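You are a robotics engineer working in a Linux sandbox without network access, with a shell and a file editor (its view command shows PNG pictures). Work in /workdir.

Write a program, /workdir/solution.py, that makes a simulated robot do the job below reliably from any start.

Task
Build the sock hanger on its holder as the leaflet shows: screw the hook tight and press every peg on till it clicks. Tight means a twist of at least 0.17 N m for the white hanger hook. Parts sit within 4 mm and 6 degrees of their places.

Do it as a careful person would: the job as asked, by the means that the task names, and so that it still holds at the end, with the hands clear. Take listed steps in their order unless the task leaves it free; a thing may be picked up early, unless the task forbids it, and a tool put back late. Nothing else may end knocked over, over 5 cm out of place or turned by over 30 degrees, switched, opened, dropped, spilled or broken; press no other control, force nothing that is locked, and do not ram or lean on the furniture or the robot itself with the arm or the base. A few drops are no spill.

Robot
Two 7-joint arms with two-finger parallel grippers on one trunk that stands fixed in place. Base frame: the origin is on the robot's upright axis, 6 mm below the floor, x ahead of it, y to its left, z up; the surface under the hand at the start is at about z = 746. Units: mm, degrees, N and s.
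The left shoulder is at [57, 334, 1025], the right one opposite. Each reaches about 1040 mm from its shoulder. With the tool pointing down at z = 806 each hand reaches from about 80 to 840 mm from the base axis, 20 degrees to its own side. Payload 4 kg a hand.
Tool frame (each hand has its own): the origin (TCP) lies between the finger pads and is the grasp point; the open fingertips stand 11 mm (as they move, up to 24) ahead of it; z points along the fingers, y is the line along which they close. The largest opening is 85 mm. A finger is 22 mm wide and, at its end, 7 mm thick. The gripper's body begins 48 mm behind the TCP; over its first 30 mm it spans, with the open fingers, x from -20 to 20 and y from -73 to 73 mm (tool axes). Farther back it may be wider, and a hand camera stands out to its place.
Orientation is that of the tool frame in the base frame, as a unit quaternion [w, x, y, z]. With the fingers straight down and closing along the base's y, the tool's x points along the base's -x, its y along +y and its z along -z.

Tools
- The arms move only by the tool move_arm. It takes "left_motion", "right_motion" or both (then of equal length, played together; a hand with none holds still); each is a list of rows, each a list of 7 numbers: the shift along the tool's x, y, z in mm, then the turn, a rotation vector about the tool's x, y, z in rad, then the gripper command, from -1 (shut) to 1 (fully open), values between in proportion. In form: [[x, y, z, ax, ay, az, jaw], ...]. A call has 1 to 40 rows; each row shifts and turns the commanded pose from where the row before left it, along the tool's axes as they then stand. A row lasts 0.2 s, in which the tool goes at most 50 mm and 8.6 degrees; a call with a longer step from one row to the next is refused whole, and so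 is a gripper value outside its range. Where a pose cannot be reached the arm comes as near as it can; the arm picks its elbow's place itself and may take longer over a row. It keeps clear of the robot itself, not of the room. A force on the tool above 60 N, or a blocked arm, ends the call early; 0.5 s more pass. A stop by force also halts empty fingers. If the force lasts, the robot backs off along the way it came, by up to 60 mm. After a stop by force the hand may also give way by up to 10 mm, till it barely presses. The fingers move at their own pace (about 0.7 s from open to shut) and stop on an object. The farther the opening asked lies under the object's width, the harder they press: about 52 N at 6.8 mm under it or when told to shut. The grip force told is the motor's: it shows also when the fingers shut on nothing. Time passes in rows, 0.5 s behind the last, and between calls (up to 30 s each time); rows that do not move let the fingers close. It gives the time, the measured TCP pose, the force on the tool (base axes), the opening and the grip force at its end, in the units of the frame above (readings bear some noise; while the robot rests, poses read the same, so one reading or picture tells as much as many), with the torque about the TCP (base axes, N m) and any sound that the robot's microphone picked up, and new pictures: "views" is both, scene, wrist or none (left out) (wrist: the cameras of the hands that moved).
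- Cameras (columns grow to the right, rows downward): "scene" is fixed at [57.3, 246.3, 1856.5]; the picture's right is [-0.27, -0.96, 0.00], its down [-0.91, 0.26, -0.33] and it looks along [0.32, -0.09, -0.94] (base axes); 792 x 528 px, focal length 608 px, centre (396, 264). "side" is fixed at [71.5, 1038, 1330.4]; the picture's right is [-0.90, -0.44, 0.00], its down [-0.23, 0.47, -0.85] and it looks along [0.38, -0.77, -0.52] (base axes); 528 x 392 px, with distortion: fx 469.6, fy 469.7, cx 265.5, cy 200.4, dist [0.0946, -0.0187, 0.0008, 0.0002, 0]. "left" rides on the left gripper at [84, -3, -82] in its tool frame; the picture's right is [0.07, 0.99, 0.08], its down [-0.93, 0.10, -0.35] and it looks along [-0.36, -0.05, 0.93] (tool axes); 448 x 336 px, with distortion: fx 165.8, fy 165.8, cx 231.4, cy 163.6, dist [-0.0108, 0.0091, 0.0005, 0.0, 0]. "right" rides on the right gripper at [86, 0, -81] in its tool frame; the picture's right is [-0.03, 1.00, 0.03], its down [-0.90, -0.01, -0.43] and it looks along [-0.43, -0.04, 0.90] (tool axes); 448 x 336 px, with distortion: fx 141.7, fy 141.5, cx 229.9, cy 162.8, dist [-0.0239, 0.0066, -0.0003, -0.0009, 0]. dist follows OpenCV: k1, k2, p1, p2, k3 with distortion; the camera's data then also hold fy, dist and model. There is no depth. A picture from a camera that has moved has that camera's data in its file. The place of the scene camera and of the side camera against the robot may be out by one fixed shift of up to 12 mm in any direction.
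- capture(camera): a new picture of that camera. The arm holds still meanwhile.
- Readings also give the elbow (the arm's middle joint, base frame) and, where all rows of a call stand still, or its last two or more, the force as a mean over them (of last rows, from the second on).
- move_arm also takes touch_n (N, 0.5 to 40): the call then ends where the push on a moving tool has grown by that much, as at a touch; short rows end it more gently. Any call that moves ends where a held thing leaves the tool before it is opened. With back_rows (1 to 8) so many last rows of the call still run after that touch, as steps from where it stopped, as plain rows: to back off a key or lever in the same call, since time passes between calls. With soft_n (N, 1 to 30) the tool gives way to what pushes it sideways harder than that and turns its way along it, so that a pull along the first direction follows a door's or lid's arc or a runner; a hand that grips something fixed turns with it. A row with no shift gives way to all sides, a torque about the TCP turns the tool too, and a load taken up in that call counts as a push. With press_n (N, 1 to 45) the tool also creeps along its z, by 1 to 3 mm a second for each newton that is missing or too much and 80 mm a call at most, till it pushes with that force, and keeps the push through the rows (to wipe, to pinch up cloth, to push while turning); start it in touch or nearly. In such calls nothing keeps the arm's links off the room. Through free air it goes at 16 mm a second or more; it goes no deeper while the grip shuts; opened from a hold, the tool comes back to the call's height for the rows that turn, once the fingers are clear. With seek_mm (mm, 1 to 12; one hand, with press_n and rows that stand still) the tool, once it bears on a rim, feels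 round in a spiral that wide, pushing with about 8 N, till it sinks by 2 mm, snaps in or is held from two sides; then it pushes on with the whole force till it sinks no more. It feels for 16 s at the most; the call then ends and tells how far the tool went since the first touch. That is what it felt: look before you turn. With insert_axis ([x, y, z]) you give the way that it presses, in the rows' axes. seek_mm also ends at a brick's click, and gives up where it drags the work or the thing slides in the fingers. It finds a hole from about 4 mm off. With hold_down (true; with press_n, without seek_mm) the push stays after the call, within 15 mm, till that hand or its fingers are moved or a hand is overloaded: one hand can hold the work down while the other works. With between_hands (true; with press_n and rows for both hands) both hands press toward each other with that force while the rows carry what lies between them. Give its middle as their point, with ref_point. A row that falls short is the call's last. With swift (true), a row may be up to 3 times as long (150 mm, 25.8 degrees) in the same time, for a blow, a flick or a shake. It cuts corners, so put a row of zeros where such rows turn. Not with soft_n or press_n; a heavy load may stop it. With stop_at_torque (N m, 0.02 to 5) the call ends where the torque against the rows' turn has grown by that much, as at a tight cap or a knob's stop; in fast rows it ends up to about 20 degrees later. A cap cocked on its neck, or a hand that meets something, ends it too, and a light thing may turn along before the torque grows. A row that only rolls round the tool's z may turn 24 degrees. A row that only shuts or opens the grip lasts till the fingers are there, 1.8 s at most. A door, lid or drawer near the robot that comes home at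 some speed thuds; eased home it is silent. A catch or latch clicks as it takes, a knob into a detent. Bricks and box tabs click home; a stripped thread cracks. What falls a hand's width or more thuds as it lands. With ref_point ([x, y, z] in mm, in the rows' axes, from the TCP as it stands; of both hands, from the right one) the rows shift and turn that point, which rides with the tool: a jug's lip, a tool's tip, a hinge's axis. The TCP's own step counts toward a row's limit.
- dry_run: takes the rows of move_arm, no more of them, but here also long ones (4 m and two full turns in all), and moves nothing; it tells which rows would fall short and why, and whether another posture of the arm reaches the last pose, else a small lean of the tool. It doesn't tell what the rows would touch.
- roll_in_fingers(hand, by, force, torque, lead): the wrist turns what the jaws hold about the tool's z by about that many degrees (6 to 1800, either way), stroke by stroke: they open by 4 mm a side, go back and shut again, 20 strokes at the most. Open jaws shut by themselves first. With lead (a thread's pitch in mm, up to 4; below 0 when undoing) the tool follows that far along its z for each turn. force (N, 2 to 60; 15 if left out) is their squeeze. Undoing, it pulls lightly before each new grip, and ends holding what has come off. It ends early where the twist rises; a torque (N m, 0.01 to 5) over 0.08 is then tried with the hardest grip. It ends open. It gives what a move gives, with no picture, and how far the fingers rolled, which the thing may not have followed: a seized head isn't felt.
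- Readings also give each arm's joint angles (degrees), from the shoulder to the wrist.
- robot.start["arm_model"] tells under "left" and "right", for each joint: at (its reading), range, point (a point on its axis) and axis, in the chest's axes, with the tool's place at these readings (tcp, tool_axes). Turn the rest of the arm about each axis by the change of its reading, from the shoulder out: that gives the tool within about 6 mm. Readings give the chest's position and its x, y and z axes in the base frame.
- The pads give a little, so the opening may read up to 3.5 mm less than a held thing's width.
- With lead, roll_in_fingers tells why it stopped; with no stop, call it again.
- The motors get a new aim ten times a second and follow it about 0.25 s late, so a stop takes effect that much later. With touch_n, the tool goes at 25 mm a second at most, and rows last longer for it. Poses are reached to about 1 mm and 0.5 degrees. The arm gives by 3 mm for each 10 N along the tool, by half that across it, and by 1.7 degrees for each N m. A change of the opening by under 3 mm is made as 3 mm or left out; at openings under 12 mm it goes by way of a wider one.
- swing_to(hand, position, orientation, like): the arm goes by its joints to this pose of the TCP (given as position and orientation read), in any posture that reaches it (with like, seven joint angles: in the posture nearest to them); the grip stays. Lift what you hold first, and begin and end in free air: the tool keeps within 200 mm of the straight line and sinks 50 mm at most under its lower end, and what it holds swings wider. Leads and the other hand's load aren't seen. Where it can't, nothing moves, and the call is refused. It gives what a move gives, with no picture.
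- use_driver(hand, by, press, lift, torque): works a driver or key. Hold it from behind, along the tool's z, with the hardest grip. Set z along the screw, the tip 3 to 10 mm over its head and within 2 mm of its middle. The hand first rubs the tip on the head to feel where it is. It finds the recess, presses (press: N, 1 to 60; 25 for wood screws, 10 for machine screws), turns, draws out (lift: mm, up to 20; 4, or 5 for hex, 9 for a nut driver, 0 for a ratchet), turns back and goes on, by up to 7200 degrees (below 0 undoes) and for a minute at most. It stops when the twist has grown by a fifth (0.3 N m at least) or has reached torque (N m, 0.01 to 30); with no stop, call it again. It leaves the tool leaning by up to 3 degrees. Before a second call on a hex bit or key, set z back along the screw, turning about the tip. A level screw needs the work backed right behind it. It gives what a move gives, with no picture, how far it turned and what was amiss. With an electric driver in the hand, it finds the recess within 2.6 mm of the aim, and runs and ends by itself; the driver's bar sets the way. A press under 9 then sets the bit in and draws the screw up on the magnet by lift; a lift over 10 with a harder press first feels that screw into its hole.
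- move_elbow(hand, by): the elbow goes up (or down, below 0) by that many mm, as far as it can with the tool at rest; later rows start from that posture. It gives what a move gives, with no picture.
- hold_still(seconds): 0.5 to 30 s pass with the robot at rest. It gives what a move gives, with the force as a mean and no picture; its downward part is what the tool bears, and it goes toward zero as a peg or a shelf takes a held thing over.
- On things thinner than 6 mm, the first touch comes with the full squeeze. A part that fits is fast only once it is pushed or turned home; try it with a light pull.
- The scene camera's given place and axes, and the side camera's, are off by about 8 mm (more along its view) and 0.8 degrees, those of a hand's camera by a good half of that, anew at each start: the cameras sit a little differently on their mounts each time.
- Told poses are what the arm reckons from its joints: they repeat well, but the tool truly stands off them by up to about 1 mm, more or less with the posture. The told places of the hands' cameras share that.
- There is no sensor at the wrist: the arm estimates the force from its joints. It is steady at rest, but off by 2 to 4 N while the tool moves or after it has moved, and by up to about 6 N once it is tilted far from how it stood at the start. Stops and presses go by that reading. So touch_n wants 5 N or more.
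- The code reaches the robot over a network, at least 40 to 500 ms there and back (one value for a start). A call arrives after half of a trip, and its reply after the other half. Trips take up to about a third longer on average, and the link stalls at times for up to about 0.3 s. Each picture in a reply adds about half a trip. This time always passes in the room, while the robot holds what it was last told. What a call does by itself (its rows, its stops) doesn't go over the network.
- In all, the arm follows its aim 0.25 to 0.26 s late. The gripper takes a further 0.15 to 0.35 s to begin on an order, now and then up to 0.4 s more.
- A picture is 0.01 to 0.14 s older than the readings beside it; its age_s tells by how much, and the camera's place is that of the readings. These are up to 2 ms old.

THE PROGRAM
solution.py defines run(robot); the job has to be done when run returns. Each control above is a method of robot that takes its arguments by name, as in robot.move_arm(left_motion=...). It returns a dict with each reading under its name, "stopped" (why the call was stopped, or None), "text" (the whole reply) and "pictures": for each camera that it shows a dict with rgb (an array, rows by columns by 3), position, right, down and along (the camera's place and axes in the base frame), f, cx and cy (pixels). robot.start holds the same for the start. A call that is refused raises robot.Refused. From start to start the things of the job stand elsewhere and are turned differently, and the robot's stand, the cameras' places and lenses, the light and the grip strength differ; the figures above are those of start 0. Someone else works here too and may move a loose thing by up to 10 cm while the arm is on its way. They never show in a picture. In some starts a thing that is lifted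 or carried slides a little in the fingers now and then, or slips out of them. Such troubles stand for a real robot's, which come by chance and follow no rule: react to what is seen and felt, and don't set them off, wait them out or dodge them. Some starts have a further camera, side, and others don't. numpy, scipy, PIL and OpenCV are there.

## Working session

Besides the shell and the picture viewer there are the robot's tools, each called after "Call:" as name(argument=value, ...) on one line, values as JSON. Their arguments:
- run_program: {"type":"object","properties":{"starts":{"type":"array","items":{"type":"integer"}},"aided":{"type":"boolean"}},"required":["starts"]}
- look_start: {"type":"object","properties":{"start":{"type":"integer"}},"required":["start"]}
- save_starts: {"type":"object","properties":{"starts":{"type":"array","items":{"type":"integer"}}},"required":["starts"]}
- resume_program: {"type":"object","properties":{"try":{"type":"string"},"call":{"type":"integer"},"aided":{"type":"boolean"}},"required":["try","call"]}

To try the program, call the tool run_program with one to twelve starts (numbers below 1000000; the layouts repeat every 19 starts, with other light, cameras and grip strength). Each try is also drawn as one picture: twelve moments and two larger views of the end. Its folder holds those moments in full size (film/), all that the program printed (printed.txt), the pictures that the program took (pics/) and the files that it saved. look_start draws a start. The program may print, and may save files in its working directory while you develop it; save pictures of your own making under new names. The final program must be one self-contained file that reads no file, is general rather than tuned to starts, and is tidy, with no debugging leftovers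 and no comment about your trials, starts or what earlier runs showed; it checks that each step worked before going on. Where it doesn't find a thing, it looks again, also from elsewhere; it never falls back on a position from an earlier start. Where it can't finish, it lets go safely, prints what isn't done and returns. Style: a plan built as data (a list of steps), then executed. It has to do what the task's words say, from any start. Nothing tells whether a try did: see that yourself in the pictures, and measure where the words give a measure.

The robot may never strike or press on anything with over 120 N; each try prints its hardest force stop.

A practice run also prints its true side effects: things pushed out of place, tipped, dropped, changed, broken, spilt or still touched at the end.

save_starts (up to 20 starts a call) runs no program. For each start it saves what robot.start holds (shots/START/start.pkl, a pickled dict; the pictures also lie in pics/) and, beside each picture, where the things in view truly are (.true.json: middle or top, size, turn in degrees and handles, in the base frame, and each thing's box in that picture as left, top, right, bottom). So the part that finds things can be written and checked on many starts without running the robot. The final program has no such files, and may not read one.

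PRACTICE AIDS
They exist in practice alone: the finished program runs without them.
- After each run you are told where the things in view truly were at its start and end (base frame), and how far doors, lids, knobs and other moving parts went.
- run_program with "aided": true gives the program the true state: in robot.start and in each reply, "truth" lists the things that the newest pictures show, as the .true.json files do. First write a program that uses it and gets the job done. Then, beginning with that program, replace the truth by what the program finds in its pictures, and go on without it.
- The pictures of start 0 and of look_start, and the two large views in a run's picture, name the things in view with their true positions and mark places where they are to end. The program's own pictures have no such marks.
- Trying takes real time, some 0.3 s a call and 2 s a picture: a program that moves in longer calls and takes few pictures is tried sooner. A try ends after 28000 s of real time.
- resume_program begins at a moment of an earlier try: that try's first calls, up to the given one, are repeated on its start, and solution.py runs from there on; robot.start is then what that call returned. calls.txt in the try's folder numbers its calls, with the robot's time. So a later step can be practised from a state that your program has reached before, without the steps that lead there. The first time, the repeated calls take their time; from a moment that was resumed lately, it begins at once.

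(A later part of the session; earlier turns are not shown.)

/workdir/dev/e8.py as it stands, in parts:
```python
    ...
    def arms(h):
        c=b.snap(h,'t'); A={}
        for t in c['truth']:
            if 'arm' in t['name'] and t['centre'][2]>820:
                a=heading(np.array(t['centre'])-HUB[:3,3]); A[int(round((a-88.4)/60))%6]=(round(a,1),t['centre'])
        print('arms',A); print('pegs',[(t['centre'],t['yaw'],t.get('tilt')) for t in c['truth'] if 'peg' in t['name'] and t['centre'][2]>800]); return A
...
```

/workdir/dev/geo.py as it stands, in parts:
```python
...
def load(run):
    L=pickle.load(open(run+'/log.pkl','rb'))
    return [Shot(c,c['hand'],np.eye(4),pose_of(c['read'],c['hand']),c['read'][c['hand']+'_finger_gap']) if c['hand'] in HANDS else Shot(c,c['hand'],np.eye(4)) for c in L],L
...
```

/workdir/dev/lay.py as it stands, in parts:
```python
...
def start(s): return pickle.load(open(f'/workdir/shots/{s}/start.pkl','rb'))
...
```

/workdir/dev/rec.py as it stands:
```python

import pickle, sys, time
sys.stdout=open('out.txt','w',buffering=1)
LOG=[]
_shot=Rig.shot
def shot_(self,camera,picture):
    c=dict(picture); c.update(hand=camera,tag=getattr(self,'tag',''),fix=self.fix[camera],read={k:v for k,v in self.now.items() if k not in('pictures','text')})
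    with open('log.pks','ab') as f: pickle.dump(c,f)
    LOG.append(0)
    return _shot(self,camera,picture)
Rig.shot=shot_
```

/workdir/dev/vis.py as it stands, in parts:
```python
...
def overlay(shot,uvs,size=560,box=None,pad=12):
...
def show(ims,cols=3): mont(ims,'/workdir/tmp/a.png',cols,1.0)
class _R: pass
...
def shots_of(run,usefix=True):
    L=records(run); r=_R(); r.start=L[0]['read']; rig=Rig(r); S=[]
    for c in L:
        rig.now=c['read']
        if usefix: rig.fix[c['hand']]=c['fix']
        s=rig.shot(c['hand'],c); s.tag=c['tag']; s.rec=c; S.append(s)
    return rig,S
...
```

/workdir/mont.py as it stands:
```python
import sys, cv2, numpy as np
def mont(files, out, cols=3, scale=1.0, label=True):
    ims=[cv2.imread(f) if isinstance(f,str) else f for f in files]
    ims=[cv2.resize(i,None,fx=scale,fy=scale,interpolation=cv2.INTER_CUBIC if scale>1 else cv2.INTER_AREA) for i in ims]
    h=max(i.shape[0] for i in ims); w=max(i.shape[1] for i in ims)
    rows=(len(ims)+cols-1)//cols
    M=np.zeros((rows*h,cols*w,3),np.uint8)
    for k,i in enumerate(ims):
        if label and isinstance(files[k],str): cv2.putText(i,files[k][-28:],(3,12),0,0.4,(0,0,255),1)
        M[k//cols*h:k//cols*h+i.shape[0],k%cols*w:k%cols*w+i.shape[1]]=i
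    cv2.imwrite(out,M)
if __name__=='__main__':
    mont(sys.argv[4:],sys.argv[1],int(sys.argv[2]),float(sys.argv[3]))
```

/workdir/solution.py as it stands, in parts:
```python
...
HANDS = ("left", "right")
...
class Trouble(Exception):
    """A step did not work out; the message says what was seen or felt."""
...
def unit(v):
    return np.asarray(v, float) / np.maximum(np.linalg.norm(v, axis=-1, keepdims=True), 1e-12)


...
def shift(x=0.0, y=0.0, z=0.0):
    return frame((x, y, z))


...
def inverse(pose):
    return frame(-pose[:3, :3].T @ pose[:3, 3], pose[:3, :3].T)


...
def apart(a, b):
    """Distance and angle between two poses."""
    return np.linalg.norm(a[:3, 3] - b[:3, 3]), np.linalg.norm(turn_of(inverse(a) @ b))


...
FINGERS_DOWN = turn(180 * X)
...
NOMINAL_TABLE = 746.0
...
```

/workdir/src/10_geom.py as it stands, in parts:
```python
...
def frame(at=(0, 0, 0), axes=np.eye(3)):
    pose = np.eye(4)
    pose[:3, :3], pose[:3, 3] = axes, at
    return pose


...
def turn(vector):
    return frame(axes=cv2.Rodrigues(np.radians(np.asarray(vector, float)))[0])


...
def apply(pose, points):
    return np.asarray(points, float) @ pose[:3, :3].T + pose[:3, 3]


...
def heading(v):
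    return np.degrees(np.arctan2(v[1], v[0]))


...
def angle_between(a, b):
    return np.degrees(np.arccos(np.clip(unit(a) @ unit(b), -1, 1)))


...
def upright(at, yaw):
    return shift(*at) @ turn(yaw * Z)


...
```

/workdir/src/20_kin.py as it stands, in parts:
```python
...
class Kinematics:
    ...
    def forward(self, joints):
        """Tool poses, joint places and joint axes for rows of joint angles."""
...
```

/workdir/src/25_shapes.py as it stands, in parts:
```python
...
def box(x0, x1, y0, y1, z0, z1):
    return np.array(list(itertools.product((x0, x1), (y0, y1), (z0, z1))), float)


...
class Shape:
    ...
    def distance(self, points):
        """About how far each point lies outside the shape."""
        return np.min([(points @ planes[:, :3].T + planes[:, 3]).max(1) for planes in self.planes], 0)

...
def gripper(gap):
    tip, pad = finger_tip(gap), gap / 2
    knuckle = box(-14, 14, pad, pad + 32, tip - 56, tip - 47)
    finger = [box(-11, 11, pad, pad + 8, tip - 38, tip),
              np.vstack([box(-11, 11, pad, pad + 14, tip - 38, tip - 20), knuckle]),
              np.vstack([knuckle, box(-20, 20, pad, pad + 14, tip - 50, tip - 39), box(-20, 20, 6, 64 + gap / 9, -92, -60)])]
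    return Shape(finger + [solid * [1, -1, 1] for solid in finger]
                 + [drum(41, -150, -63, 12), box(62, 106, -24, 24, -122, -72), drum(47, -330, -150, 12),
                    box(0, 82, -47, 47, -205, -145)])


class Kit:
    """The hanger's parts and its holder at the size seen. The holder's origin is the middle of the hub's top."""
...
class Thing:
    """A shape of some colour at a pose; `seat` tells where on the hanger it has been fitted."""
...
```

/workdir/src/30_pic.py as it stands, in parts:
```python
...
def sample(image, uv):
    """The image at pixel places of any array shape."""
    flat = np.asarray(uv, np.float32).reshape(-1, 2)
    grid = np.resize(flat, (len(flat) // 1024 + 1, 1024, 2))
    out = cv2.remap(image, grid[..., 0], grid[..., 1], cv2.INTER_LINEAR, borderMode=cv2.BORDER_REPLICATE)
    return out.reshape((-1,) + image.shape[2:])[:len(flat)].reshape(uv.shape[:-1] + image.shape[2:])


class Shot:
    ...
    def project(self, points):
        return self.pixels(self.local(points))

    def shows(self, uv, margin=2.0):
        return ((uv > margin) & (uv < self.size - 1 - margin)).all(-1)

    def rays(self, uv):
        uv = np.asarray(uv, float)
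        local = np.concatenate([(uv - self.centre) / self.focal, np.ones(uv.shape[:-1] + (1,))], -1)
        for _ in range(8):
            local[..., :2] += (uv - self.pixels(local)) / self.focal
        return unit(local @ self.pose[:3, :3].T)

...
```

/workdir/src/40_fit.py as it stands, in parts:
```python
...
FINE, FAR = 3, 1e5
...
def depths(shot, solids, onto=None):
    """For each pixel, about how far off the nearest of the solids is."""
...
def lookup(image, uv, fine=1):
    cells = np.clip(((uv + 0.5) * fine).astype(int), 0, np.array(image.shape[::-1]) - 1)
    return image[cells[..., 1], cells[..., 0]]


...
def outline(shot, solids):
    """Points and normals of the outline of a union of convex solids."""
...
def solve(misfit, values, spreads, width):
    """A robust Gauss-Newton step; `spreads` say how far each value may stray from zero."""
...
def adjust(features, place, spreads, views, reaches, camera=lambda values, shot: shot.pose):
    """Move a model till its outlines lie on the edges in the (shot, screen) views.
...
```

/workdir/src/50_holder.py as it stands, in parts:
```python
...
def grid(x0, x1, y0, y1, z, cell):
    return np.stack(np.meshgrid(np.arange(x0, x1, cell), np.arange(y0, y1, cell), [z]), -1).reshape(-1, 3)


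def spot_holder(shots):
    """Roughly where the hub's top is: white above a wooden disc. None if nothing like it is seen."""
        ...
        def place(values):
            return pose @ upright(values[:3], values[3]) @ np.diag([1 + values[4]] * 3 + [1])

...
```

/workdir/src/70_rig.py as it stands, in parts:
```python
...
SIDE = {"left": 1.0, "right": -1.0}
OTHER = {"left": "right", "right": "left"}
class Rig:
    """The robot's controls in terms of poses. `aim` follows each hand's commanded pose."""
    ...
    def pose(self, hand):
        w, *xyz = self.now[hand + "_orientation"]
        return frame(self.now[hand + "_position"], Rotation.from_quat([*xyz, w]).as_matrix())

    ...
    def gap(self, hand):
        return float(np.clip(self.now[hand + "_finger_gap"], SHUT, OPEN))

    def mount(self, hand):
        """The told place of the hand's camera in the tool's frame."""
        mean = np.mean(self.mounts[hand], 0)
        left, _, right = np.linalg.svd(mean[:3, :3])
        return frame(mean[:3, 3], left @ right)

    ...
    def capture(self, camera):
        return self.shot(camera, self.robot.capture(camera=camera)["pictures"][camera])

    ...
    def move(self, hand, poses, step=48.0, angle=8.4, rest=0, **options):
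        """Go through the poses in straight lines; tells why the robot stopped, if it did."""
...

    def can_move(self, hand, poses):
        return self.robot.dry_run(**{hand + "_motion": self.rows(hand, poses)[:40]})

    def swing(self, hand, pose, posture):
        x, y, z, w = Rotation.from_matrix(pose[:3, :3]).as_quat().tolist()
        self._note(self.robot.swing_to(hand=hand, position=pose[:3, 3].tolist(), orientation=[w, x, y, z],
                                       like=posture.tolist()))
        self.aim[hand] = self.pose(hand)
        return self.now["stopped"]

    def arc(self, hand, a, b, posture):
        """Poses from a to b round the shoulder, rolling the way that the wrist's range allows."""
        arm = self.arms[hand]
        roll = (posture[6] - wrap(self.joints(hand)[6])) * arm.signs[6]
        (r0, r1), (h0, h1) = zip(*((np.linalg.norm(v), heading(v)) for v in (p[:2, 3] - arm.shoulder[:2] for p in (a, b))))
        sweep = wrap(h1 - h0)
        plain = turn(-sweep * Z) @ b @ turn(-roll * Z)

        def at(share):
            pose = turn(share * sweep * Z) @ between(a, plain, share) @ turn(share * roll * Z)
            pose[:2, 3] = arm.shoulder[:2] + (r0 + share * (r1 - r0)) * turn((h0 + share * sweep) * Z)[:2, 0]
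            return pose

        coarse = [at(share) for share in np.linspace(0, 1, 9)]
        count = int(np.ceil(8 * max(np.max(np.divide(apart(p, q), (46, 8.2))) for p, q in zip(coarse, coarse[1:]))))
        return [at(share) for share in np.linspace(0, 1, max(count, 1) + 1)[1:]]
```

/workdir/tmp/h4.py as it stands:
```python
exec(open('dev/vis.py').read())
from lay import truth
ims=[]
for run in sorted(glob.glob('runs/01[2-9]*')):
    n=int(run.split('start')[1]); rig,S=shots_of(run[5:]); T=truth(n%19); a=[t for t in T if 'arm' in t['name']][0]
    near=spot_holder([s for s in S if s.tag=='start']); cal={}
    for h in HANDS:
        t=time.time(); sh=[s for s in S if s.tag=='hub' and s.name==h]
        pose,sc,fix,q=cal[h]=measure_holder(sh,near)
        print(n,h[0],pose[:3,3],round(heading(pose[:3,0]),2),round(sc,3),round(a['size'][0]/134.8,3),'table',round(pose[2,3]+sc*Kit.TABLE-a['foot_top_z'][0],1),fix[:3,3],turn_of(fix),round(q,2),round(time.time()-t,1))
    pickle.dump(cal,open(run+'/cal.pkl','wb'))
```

View /workdir/tmp/a.png

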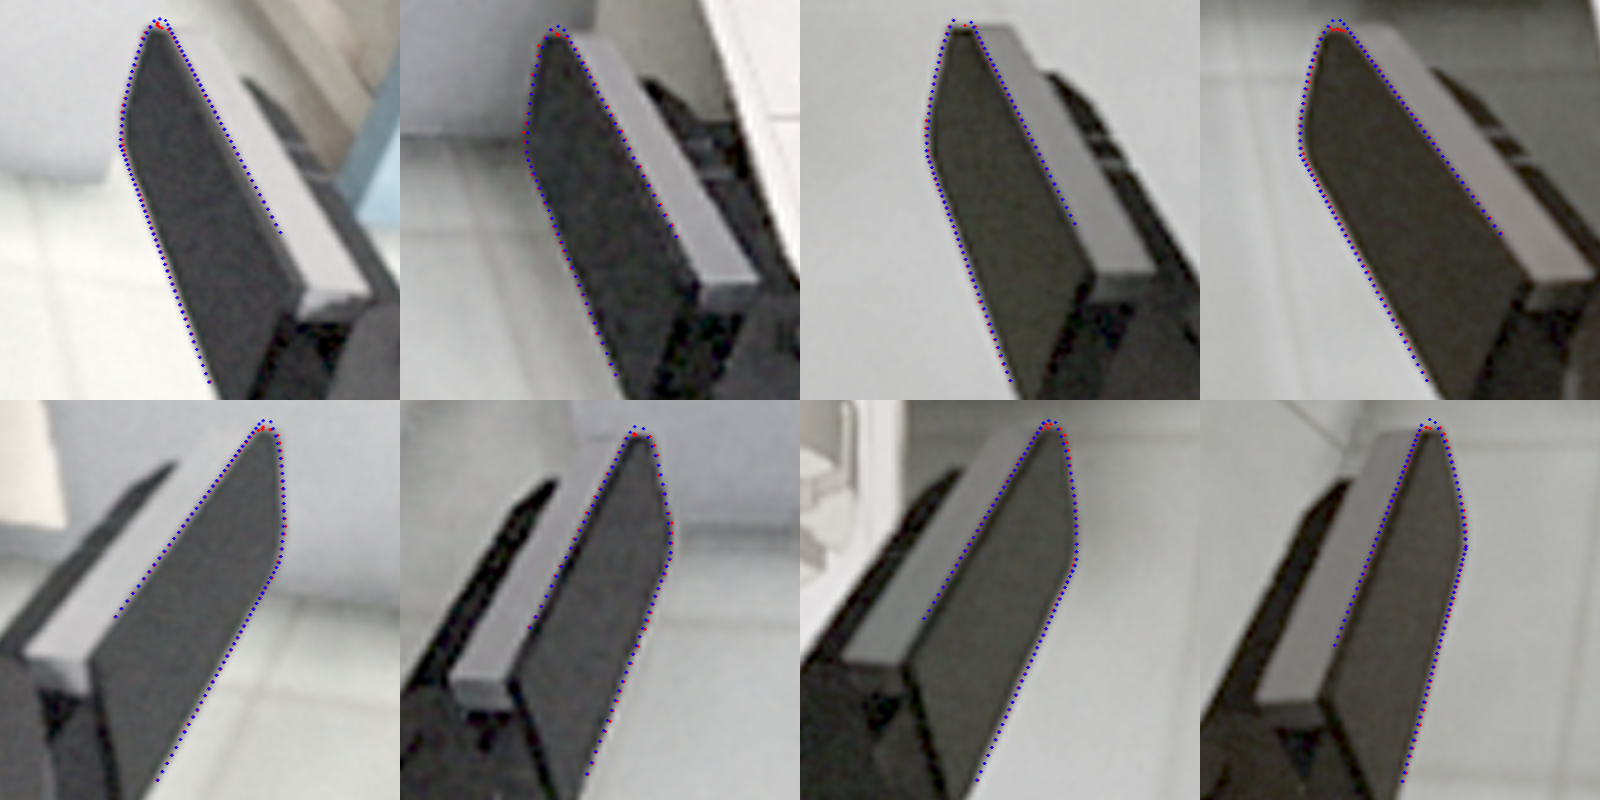

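```bash
cd /workdir && cat >> dev/vis.py <<'EOF'
def calibrated(run):
    rig,S=shots_of(run); cal=pickle.load(open(f'/workdir/runs/{run}/cal.pkl','rb'))
    for s in S:
        if s.name in cal: s.pose=s.told@cal[s.name][2]
    return rig,S,cal['left'][0],(cal['left'][1]+cal['right'][1])/2
def tri(obs):
    A=np.zeros((3,3)); b=np.zeros(3)
    for s,uv in obs:
        d=s.rays(np.array(uv,float)); M=np.eye(3)-np.outer(d,d); A+=M; b+=M@s.pose[:3,3]
    return np.linalg.solve(A,b)
EOF
cat > tmp/h6.py <<'EOF'
exec(open('dev/vis.py').read())
rig,S,hub,sc=calibrated('012_start13')
C=[tri([(S[6],(np.array(a)-[1615,0])/.72),(S[16],(np.array(b)-[969,484])/.72)]) for a,b in(((1708,36),(1070,515)),((1708,146),(1107,634)),((1906,160),(1285,591)))]
print(np.array(C),hub[:3,3],np.linalg.norm(C[1]-C[0]),np.linalg.norm(C[2]-C[1]),angle_between(C[1]-C[0],Z),heading(C[2]-C[1]))
show([overlay(S[3],[],size=700,box=[[40,90],[260,290]]),overlay(S[6],[],size=700,box=[[110,-20],[420,240]])],2)
EOF
python tmp/h6.py
```

```text
[[ 923.24 -261.56  760.25]
 [1070.74 -219.31 1028.5 ]
 [ 956.35  204.91 1025.48]] [ 643.53 -101.17  855.7 ] 309.0284747292719 439.3893753214863 29.767471418587316 105.09070464955428
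```

View /workdir/tmp/a.png

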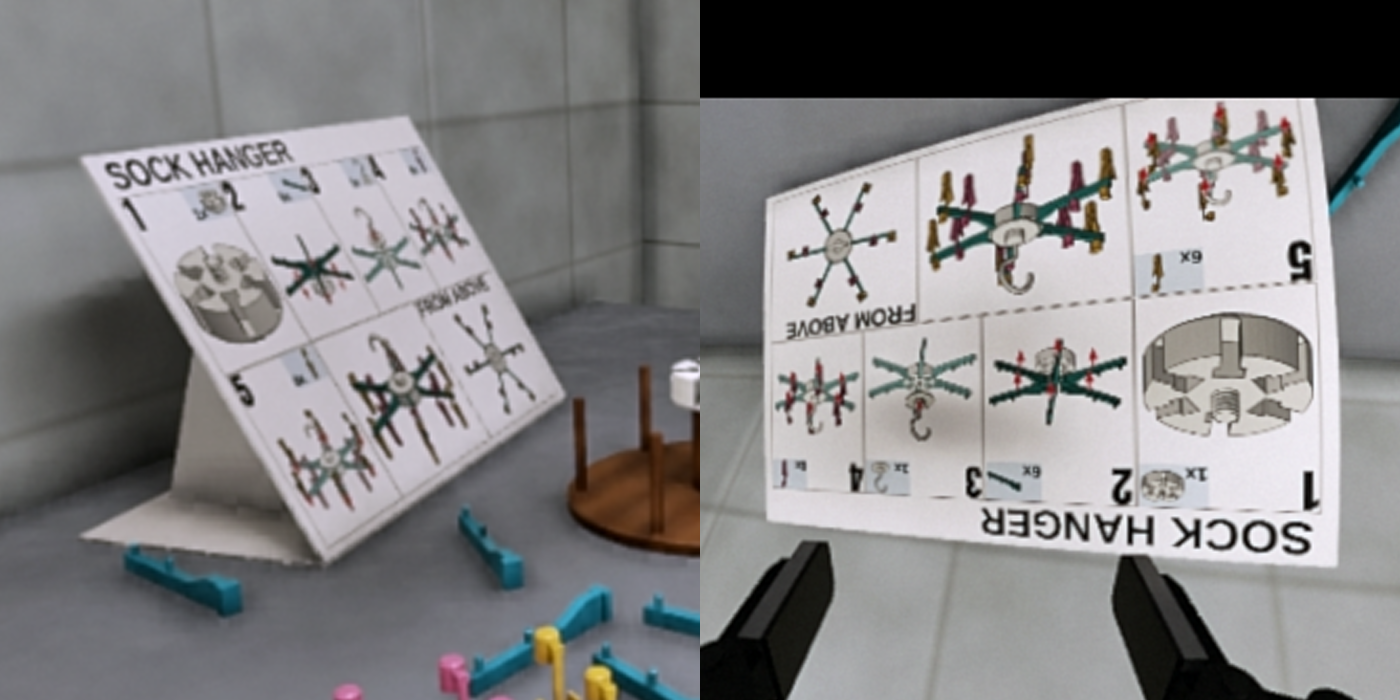

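```bash
cd /workdir && cat > src/55_leaflet.py <<'EOF'
# ---------------------------------------------------------------- the leaflet

CARD_WIDTH, CARD_HEIGHT = 450.0, 325.0
CARD_FACE = turn(30 * Y) @ frame(axes=np.c_[-Y, Z, -X])


def card_rim(inset):
    across, up = np.linspace(-0.4, 0.4, 6) * CARD_WIDTH, np.linspace(0.15, 0.85, 5) * CARD_HEIGHT
    return np.array([(u, v, 0) for u in across for v in (inset, CARD_HEIGHT - 1.5 * inset)]
                    + [(side * (CARD_WIDTH / 2 - inset), v, 0) for v in up for side in (1, -1)])


def find_leaflet(shots, hub, table):
    """The card that leans on its foot, brighter than all round it, and the frame of its face."""
    views = [(shot, depths(shot, shot.robot)) for shot in shots]
    places, best = grid(hub[0] + 140, hub[0] + 480, hub[1] - 350, hub[1] + 350, table, 14)[:, None], (0.25, None)
    lights = [cv2.morphologyEx(shot.rgb.min(2), cv2.MORPH_CLOSE, np.ones((7, 7))) for shot in shots]
    for yaw in range(-40, 41, 5):
        rims = [places + apply(turn(yaw * Z) @ CARD_FACE, card_rim(inset)) for inset in (22, -22)]
        contrast, count = 0, 0
        for (shot, screen), light in zip(views, lights):
            inner, outer = map(shot.project, rims)
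            visible = shot.shows(inner) & shot.shows(outer) & (np.minimum(lookup(screen, inner), lookup(screen, outer)) == FAR)
            contrast = contrast + (visible * np.tanh((sample(light, inner) - sample(light, outer)) / 40)).sum(1)
            count = count + visible.sum(1)
        score = contrast / (count + 10)
        if score.max() > best[0]:
            best = score.max(), upright(places[score.argmax(), 0], yaw)
    if best[1] is None:
        return None

    def foot(values):
        return best[1] @ upright([*values[:2], 0], values[2]) @ np.diag([1 + values[3]] * 3 + [1])

    sheet = box(-CARD_WIDTH / 2, CARD_WIDTH / 2, 0, CARD_HEIGHT, -1, 0)
    values, _ = adjust(lambda shot, pose: [(*outline(shot, [apply(pose @ CARD_FACE, sheet)]), "white")], foot,
                       [15, 15, 4, 0.06], views, [14, 10, 7, 5, 3])
    shape = Shape([apply(CARD_FACE, sheet), box(0, 200, -CARD_WIDTH / 2, CARD_WIDTH / 2, 0, 4),
                   box(100, 140, -0.4 * CARD_WIDTH, 0.4 * CARD_WIDTH, 0, 170)], 1 + values[3], 10)
    return Thing("leaflet", shape, "white", foot([*values[:3], 0])), foot(values) @ CARD_FACE


EOF
cat > tmp/h7.py <<'EOF'
exec(open('dev/vis.py').read())
from lay import *
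ims=[]
for s in list(range(19))+[19,20,30,32,38]:
    r=_R(); r.start=start(s); rig=Rig(r); t=time.time()
    shots=[rig.shot(c,p) for c,p in r.start['pictures'].items() if c!='side']
    p=spot_holder(shots); L=find_leaflet(shots,p,746)
    if L is None: print(s,None); continue
    print(s,L[0].pose[:2,3]-p[:2],round(heading(L[0].pose[:3,0])),round(np.linalg.norm(L[1][:3,0]),2),round(time.time()-t,1),end='; ')
    sh=shots[0]; ims.append(overlay(sh,[sh.project(apply(L[1],card_rim(0)))],size=260,pad=20))
show(ims,6)
EOF
python tmp/h7.py
```

```text
0 [274.38 -52.54] 0 0.9 0.6; 1 [179.81 -72.03] 0 0.99 0.5; 2 [ 252.14 -142.53] 7 1.0 0.5; 3 [266.38 -88.88] 2 0.87 0.6; 4 [220.59  -0.31] 1 0.95 0.6; 5 [289.64  31.39] -6 0.91 0.6; 6 [274.26 -26.28] -5 1.02 0.6; 7 [254.92 128.09] 2 1.05 0.6; 8 [271.41   1.37] 4 0.95 0.6; 9 [260.72 146.28] -1 1.01 0.6; 10 [197.27 -98.06] -12 0.97 0.6; 11 [281.57  73.94] -3 0.94 0.6; 12 [222.64  29.86] 3 0.98 0.5; 13 [220.99  47.8 ] 14 0.99 0.6; 14 [216.52  -9.1 ] 8 0.9 0.6; 15 [230.84 -23.66] -3 0.91 0.6; 16 [258.1    7.95] 0 0.92 0.6; 17 [241.75 -15.53] 1 1.02 0.6; 18 [223.01 -49.98] -9 0.95 0.6; 19 [271.49 -52.93] 0 0.91 0.6; 20 [192.26 -85.03] 0 0.99 0.6; 30 [289.26  87.62] -3 0.95 0.6; 32 [223.21  49.19] 15 1.02 0.6; 38 [285.73 -55.6 ] 0 0.93 0.5; 
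```

View /workdir/tmp/a.png

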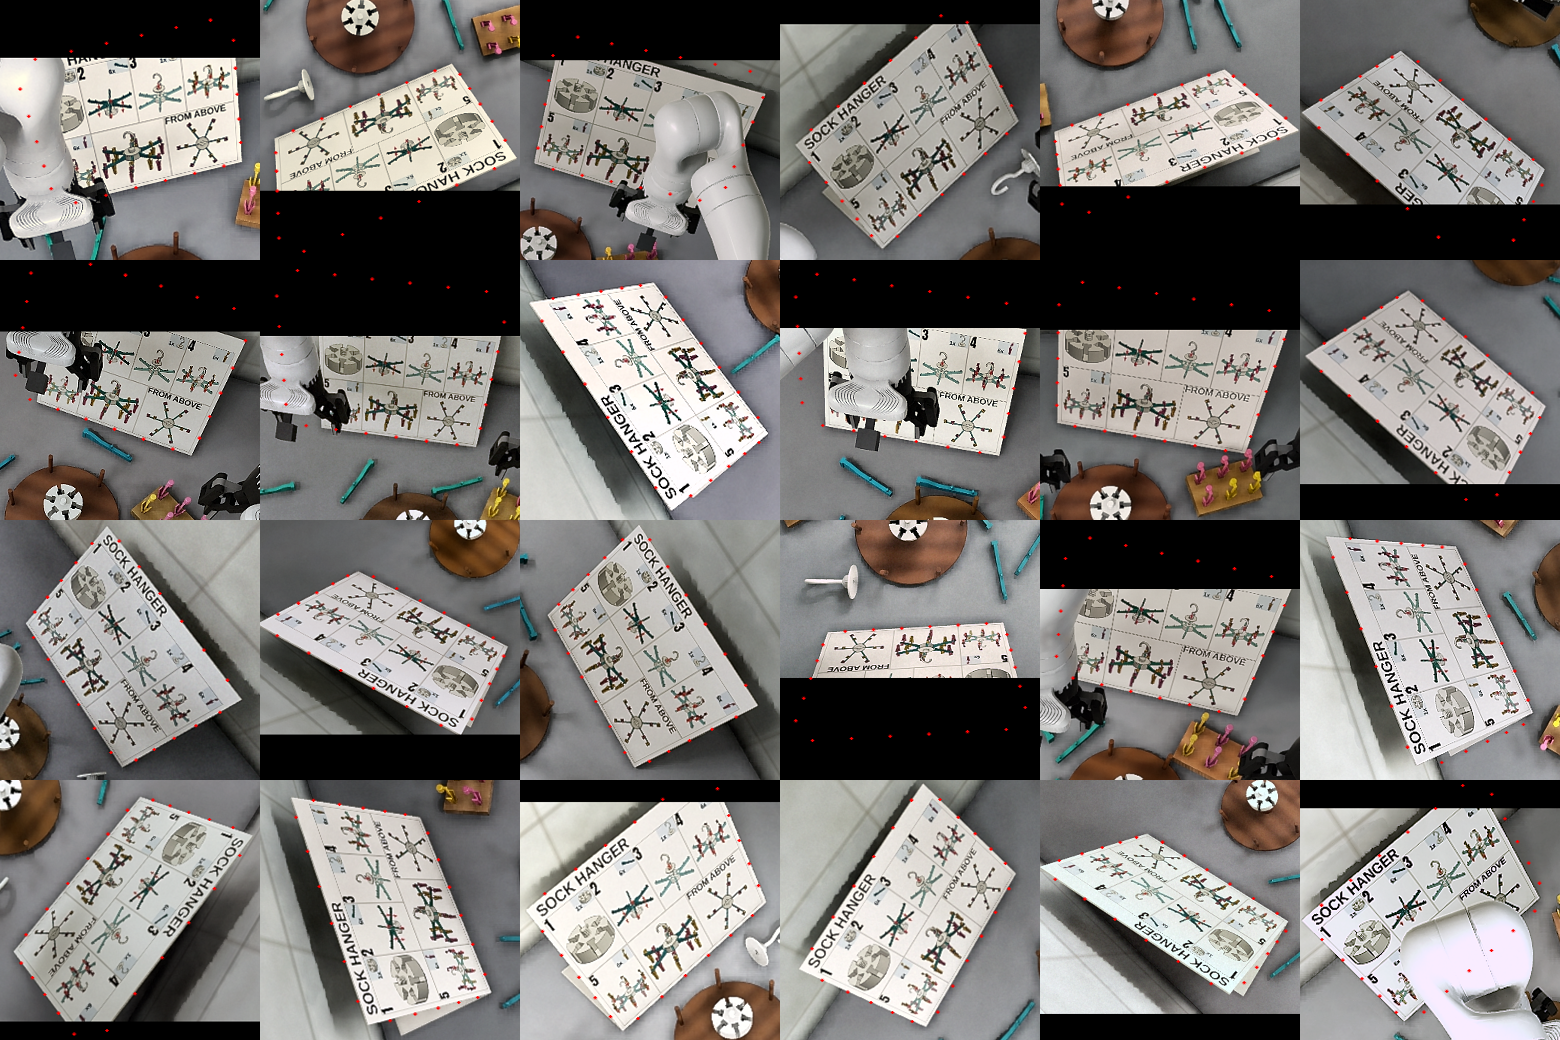

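```bash
cd /workdir && python - <<'EOF'
p='src/70_rig.py'; s=open(p).read()
s=s[:s.index("    def arc(")].rstrip()+"\n\n\n"
s=s.replace(s[s.index("    def can_move("):s.index("    def swing(")],"")
open(p,'w').write(s)
p='src/20_kin.py'; s=open(p).read()
s=s.rstrip()+'''

    def nearest(self, pose, like):
        """The posture at a pose that is most like the given one, or None."""
        q, cost = self.postures(pose)
        unlike = np.abs(q - like).sum(1) + 1e-3 * cost
        return q[unlike.argmin()] if np.isfinite(unlike.min()) else None


'''
open(p,'w').write(s)
EOF
cat > src/75_move.py <<'EOF'
# ---------------------------------------------------------------- moving clear of everything

AMPLE = 25.0


class Space:
    """What a hand has to keep clear of: clouds of points, the table, and the table's two ends."""

    def __init__(self, clouds, table, ends):
        self.clouds, self.table, self.ends = clouds, table, ends
        self.lows, self.highs = (np.array([pick(cloud, 0) for cloud in clouds]) for pick in (np.min, np.max))

    def room(self, shape, pose, above=1.0):
        """The gap round a shape at a pose, up to AMPLE; it has to stay `above` the table."""
        corners = apply(pose, shape.corners)
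        low, high = corners.min(0), corners.max(0)
        if low[2] < self.table + above or low[1] < self.ends[0] or high[1] > self.ends[1]:
            return -AMPLE
        near = np.flatnonzero(((self.highs > low - AMPLE) & (self.lows < high + AMPLE)).all(1))
        points = apply(inverse(pose), np.vstack([self.clouds[i] for i in near] + [np.empty((0, 3))]))
        points = points[((points > shape.corners.min(0) - AMPLE) & (points < shape.corners.max(0) + AMPLE)).all(1)]
        return min(shape.distance(points).min(), AMPLE) if len(points) else AMPLE


class Mover:
    """Takes the hands from place to place. `loads` holds, for each hand, a thing and its pose in the tool."""

    def __init__(self, rig, bench):
        self.rig, self.bench = rig, bench
        self.loads, self.parked = {}, set()

    def ends(self):
        middle = self.bench.hub.pose[1, 3]
        return min(-490, middle - 570), max(490, middle + 750)

    def space(self, *without, beside=None):
        clouds = [apply(thing.pose, thing.shape.skin) for thing in self.bench.things if thing not in without]
        if beside:
            clouds.append(apply(self.rig.pose(OTHER[beside]), gripper(round(self.rig.gap(OTHER[beside]))).skin))
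        return Space(clouds, self.bench.table, self.ends())

    def _is_free(self, hand, space, postures):
        """Whether the hand, its load and its elbow stay clear while the joints go from posture to posture."""
        path = np.vstack([np.linspace(a, b, int(np.abs((b - a) * [3, 3, 3, 3, 2, 2, 1]).max() / 8) + 2)
                          for a, b in zip(postures, postures[1:])])
        poses, joints, _ = self.rig.arms[hand].forward(path)
        if joints[1:, 3:, 1].min() < min(space.ends[0] + 45, joints[0, 3:, 1].min()):
            return False
        shapes = [(gripper(round(self.rig.gap(hand))), np.eye(4))]
        if hand in self.loads:
            shapes.append((self.loads[hand][0].shape, self.loads[hand][1]))
        for shape, offset in shapes:
            least = min(AMPLE, *(space.room(shape, pose @ offset) for pose in poses[[0, -1]])) - 3
            if any(space.room(shape, pose @ offset, 12) < least for pose in poses[1:-1]):
                return False
        return True

    def _routes(self, hand, goal, posture):
        """Ways to the goal, the lowest first: a pose to rise to, and the postures to swing through from there."""
        arm, here, joints = self.rig.arms[hand], self.rig.aim[hand], self.rig.joints(hand)

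        def lifted(pose, like):
            rises = [shift(z=rise) @ pose for rise in np.arange(35, self.bench.table + 470 - pose[2, 3], 35)]
            return [(pose, like)] + [(up, q) for up in rises if (q := arm.nearest(up, like)) is not None]

        pairs = sorted(itertools.product(lifted(here, joints), lifted(goal, posture)),
                       key=lambda pair: sum(pose[2, 3] ** 2 for pose, _ in pair))
        for (up, first), (_, last) in pairs:
            yield up, [first, last]
        high = arm.best([self.parking(hand)])[0]
        for (up, first), (_, last) in pairs:
            yield up, [first, np.r_[high[:6], (first[6] + last[6]) / 2], last]

    def _legs(self, hand, first, last):
        """Postures that split a swing into legs that are nearly straight."""
        places = self.rig.arms[hand].forward(np.linspace(first, last, 13))[0][:, :3, 3]
        bulge = np.linalg.norm(places - np.linspace(places[0], places[-1], 13), axis=1).max()
        if bulge < 140 and places[:, 2].min() > places[[0, -1], 2].min() - 30:
            return [last]
        return self._legs(hand, first, (first + last) / 2) + self._legs(hand, (first + last) / 2, last)

    def travel(self, hand, goal, posture):
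        rig, arm = self.rig, self.rig.arms[hand]
        self.parked.discard(hand)
        space = self.space(*self.loads.get(hand, ())[:1], beside=hand)
        route = next((route for route in self._routes(hand, goal, posture) if self._is_free(hand, space, route[1])), None)
        if route is None:
            raise Trouble(f"no free way for the {hand} hand")
        up, postures = route
        if apart(up, rig.aim[hand])[0] > 1:
            self.line(hand, up)
        for leg in [leg for pair in zip(postures, postures[1:]) for leg in self._legs(hand, *pair)]:
            pose = goal if leg is posture else arm.forward(leg[None])[0][0]
            if stopped := rig.swing(hand, pose, leg):
                raise Trouble(f"the {hand} hand was stopped: {stopped}")
        if max(apart(rig.aim[hand], goal)) > 2:
            self.line(hand, goal, rest=1)

    def line(self, hand, *poses, **options):
        if stopped := self.rig.move(hand, list(poses), **options):
            raise Trouble(f"the {hand} hand was stopped: {stopped}")
        if max(apart(self.rig.pose(hand), poses[-1])) > 6:
            raise Trouble(f"the {hand} hand fell short of its aim")

    def parking(self, hand):
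        side = SIDE[hand]
        return upright([400, side * max(400, side * self.bench.hub.pose[1, 3] + 460), self.bench.table + 400], 0) @ FINGERS_DOWN

    def park(self, hand):
        if hand not in self.parked:
            self.travel(hand, self.parking(hand), self.rig.arms[hand].best([self.parking(hand)])[0])
            self.parked.add(hand)

    def look(self, hand, target, distance, roll=0.0, lean=(0, 0, 0)):
        """A picture of a place by a hand's camera, which is rolled and leant about as asked; None if out of reach."""
        arm, eye = self.rig.arms[hand], self.rig.mount(hand)[:3, 3]
        self.park(OTHER[hand])
        outward, space = unit((target - arm.shoulder) * [1, 1, 0]), self.space(beside=hand)
        for farther, extra in itertools.product((0, 50, 100), (0, 12, -12, 24, -24, 36, 48)):
            pose = turn(np.cross(Z, lean - extra * outward)) @ turn((heading(outward) + roll) * Z) @ FINGERS_DOWN
            pose[:3, 3] = target - apply(pose, eye + (distance + farther) * turn(-14 * Y)[:3, 2])
            posture, cost = arm.best([pose])
            if cost < 1.5 and space.room(gripper(round(self.rig.gap(hand))), pose, AMPLE) >= AMPLE:
                self.travel(hand, pose, posture)
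                return self.rig.capture(hand)
        return None


EOF
sed -i 's/box(0, 82, -47, 47, -205, -145)\])/box(0, 82, -47, 47, -205, -145)], grain=10)/' src/25_shapes.py
cat >> dev/rec.py <<'EOF'
_swing=Rig.swing
def swing_(self,hand,pose,q):
    q0=self.joints(hand); t0=self.now['clock']; r=_swing(self,hand,pose,q); L=self.now
    print(f'  {t0:.0f}-{L["clock"]:.0f} swing {hand[0]} {np.round(pose[:3,3]).astype(int)} by {np.abs(q-q0).max():.0f} dq {np.abs(q-self.joints(hand)).max():.0f} err {apart(self.pose(hand),pose)[0]:.1f} gap {self.gap(hand)}',np.round(q).astype(int).tolist(),r or '',*[l for l in L['text'].split('\n') if l.startswith('heard')]); return r
Rig.swing=swing_
_move=Rig.move
def move_(self,hand,poses,*a,**k):
    r=_move(self,hand,poses,*a,**k); L=self.now
    print(f'  {L["clock"]:.0f} move {hand[0]} {np.round(poses[-1][:3,3]).astype(int)} err {np.round(self.pose(hand)[:3,3]-poses[-1][:3,3],1).tolist()} {apart(self.pose(hand),poses[-1])[1]:.1f} F{L[hand+"_ft_force"]} Tz {L[hand+"_ft_torque"][2]} gap {self.gap(hand)}',{x:y for x,y in k.items() if x not in('step','rest','angle','insert_axis')} or '',(r or '')[:50],*[l for l in L['text'].split('\n') if l.startswith('heard')]); return r
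Rig.move=move_
EOF
cat > dev/d1.py <<'EOF'
class Bench: pass
def run(robot):
    rig=Rig(robot); rig.tag='start'
    shots=[rig.shot(c,p) for c,p in robot.start['pictures'].items()]
    hub=spot_holder(shots); kit=Kit(1.05); b=Bench(); b.table=NOMINAL_TABLE
    card,face=find_leaflet(shots,hub,b.table)
    b.hub=Thing('hub',kit.hub,'white',shift(*hub)); b.things=[b.hub,card,Thing('all',Shape([box(-250,300,-600,600,-5,0)],grain=20),'white',shift(*hub))]
    m=Mover(rig,b)
    for h in HANDS:
        s=SIDE[h]; home=heading(rig.arms[h].shoulder-hub); way=1 if rig.joints(h)[6]>0 else -1
        rig.tag='leaf'; m.look(h,apply(face,[-40*s,140,0]),290,150*way,-35*card.pose[:3,0])
        rig.tag='hub'
        for roll,side,lean in [(135,70,22),(45,25,22),(-45,-25,22),(-135,-70,22),(-70,0,0)]:
            m.look(h,hub,220,roll*way,lean*turn((home+side)*Z)[:3,0])
        rig.tag='area'
        for dx,dy in [(-60,230),(150,230),(150,430),(-60,430)]: m.look(h,hub+[dx,s*dy,-80],330)
    m.park('right'); rig.tag='park'
    rig.capture('scene')
EOF
cat src/*.py dev/rec.py dev/d1.py > solution.py
```

```text
(no output)
```

Call:
run_program(starts=[1])

```text
start 1: the program ran to its end; ended at 110 s after 44 calls; force stops 0; side effects: none; picture: runs/013_start1/film.png
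truly, at the start (base frame, mm): teal hanger arm middle [552.0, 155.0, 761.0], turned 10.0 degrees; teal hanger arm middle [485.0, 271.0, 761.0], turned 25.0 degrees; teal hanger arm middle [709.0, 191.0, 761.0], turned -4.0 degrees; teal hanger arm middle [469.0, -156.0, 761.0], turned -52.0 degrees; teal hanger arm middle [434.0, 351.0, 761.0], turned 96.0 degrees; teal hanger arm middle [502.0, 502.0, 761.0], turned 145.0 degrees; white hanger hook middle [703.0, -226.0, 781.0], turned -95.0 degrees; pink sock peg middle [756.0, 352.0, 797.0], turned -97.0 degrees; pink sock peg middle [794.0, 244.0, 797.0], turned -97.0 degrees; pink sock peg middle [750.0, 301.0, 797.0], turned -97.0 degrees; pink sock peg middle [536.0, -371.0, 797.0], turned -90.0 degrees; pink sock peg middle [743.0, 250.0, 797.0], turned -97.0 degrees; pink sock peg middle [534.0, -269.0, 797.0], turned -90.0 degrees; yellow sock peg middle [483.0, -270.0, 797.0], turned -89.0 degrees; yellow sock peg middle [807.0, 345.0, 797.0], turned -96.0 degrees; yellow sock peg middle [484.0, -321.0, 797.0], turned -89.0 degrees
truly, at the end (base frame, mm): teal hanger arm middle [552.0, 155.0, 761.0], turned 10.0 degrees; teal hanger arm middle [485.0, 271.0, 761.0], turned 25.0 degrees; teal hanger arm middle [709.0, 191.0, 761.0], turned -4.0 degrees; teal hanger arm middle [469.0, -156.0, 761.0], turned -52.0 degrees; teal hanger arm middle [434.0, 351.0, 761.0], turned 96.0 degrees; teal hanger arm middle [502.0, 502.0, 761.0], turned 145.0 degrees; white hanger hook middle [703.0, -226.0, 781.0], turned -95.0 degrees; pink sock peg middle [756.0, 352.0, 797.0], turned -97.0 degrees; pink sock peg middle [794.0, 244.0, 797.0], turned -97.0 degrees; pink sock peg middle [750.0, 301.0, 797.0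], turned -97.0 degrees; pink sock peg middle [536.0, -371.0, 797.0], turned -90.0 degrees; pink sock peg middle [743.0, 250.0, 797.0], turned -97.0 degrees; pink sock peg middle [534.0, -269.0, 797.0], turned -90.0 degrees; yellow sock peg middle [483.0, -270.0, 797.0], turned -89.0 degrees; yellow sock peg middle [807.0, 345.0, 797.0], turned -96.0 degrees; yellow sock peg middle [484.0, -321.0, 797.0], turned -89.0 degrees
```

```bash
cd /workdir; cat runs/013_start1/out.txt | cut -c1-200; ls runs/013_start1 runs/013_start1/film
```

```text
  0-7 swing r [ 400 -470 1146] by 116 dq 1 err 0.4 gap 85.0 [-23, 7, 0, 80, 0, 92, 23] 
  7-24 swing l [ 748  -40 1039] by 316 dq 3 err 0.9 gap 85.0 [44, 49, 24, 44, 0, 59, -158] 
  24-26 swing l [579 -67 986] by 27 dq 2 err 0.3 gap 85.0 [47, 50, 0, 44, 22, 84, -153] 
  26-32 swing l [533 -15 980] by 87 dq 1 err 0.4 gap 85.0 [43, 29, 0, 85, 17, 49, -65] 
  32-39 swing l [570  57 979] by 130 dq 0 err 0.3 gap 85.0 [21, 28, 0, 87, -17, 48, 65] 
  39-45 swing l [644  50 983] by 89 dq 3 err 0.5 gap 85.0 [15, 49, 0, 47, -22, 83, 154] 
  45-50 swing l [609  18 999] by 80 dq 2 err 0.2 gap 85.0 [29, 49, 0, 40, 0, 91, 72] 
  50-54 swing l [ 546  216 1025] by 74 dq 0 err 0.6 gap 85.0 [13, 27, 0, 75, 0, 78, 0] 
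  54-56 swing l [ 706  223 1020] by 23 dq 2 err 1.0 gap 85.0 [9, 41, 0, 52, 0, 75, 0] 
  56-59 swing l [ 707  409 1020] by 17 dq 0 err 0.5 gap 85.0 [-7, 41, 0, 53, 0, 74, 0] 
  59-61 swing l [ 548  415 1025] by 22 dq 1 err 0.9 gap 85.0 [-10, 27, 0, 76, 0, 78, 0] 
  61-63 swing l [ 400  450 1146] by 20 dq 1 err 0.9 gap 85.0 [-20, 6, 0, 81, 0, 92, 20] 
  63-69 swing r [ 754 -116 1041] by 111 dq 1 err 0.5 gap 85.0 [22, 37, 0, 65, 18, 46, 134] 
  69-72 swing r [649 -64 982] by 39 dq 3 err 0.4 gap 85.0 [14, 49, 0, 47, -22, 83, 154] 
  72-78 swing r [575 -82 976] by 87 dq 2 err 0.5 gap 85.0 [19, 27, 0, 89, -18, 48, 67] 
  78-85 swing r [528  -8 975] by 133 dq 1 err 0.7 gap 85.0 [41, 27, 0, 90, 18, 47, -66] 
  85-90 swing r [576  53 981] by 89 dq 2 err 0.3 gap 85.0 [47, 48, 0, 49, 22, 82, -154] 
  90-96 swing r [581   9 996] by 81 dq 2 err 0.4 gap 85.0 [33, 47, 0, 44, 0, 89, -73] 
  96-100 swing r [ 543 -244 1023] by 74 dq 1 err 0.5 gap 85.0 [10, 26, 0, 77, 0, 77, 0] 
  100-102 swing r [ 703 -250 1017] by 22 dq 1 err 1.0 gap 85.0 [7, 40, 0, 55, 0, 73, 0] 
  102-105 swing r [ 702 -434 1017] by 16 dq 1 err 0.9 gap 85.0 [-9, 40, 0, 54, 0, 73, 0] 
  105-108 swing r [ 542 -441 1023] by 22 dq 2 err 0.9 gap 85.0 [-13, 26, 0, 76, 0, 77, 0] 
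  108-110 swing r [ 400 -470 1146] by 22 dq 2 err 0.2 gap 85.0 [-23, 7, 0, 80, 0, 92, 23] 
runs/013_start1:
calls.txt
film
film.png
log.pks
out.txt
pics
printed.txt
solution.py

runs/013_start1/film:
00_0s.png
01_24s.png
02_32s.png
03_45s.png
04_50s.png
05_63s.png
06_69s.png
07_85s.png
08_90s.png
09_102s.png
10_108s.png
11_110s.png
```

```bash
cd /workdir && sed -i 's/way=1 if rig.joints(h)\[6\]>0 else -1/way=-1 if rig.joints(h)[6]>0 else 1/' dev/d1.py && cat src/*.py dev/rec.py dev/d1.py > solution.py
```

```text
(no output)
```

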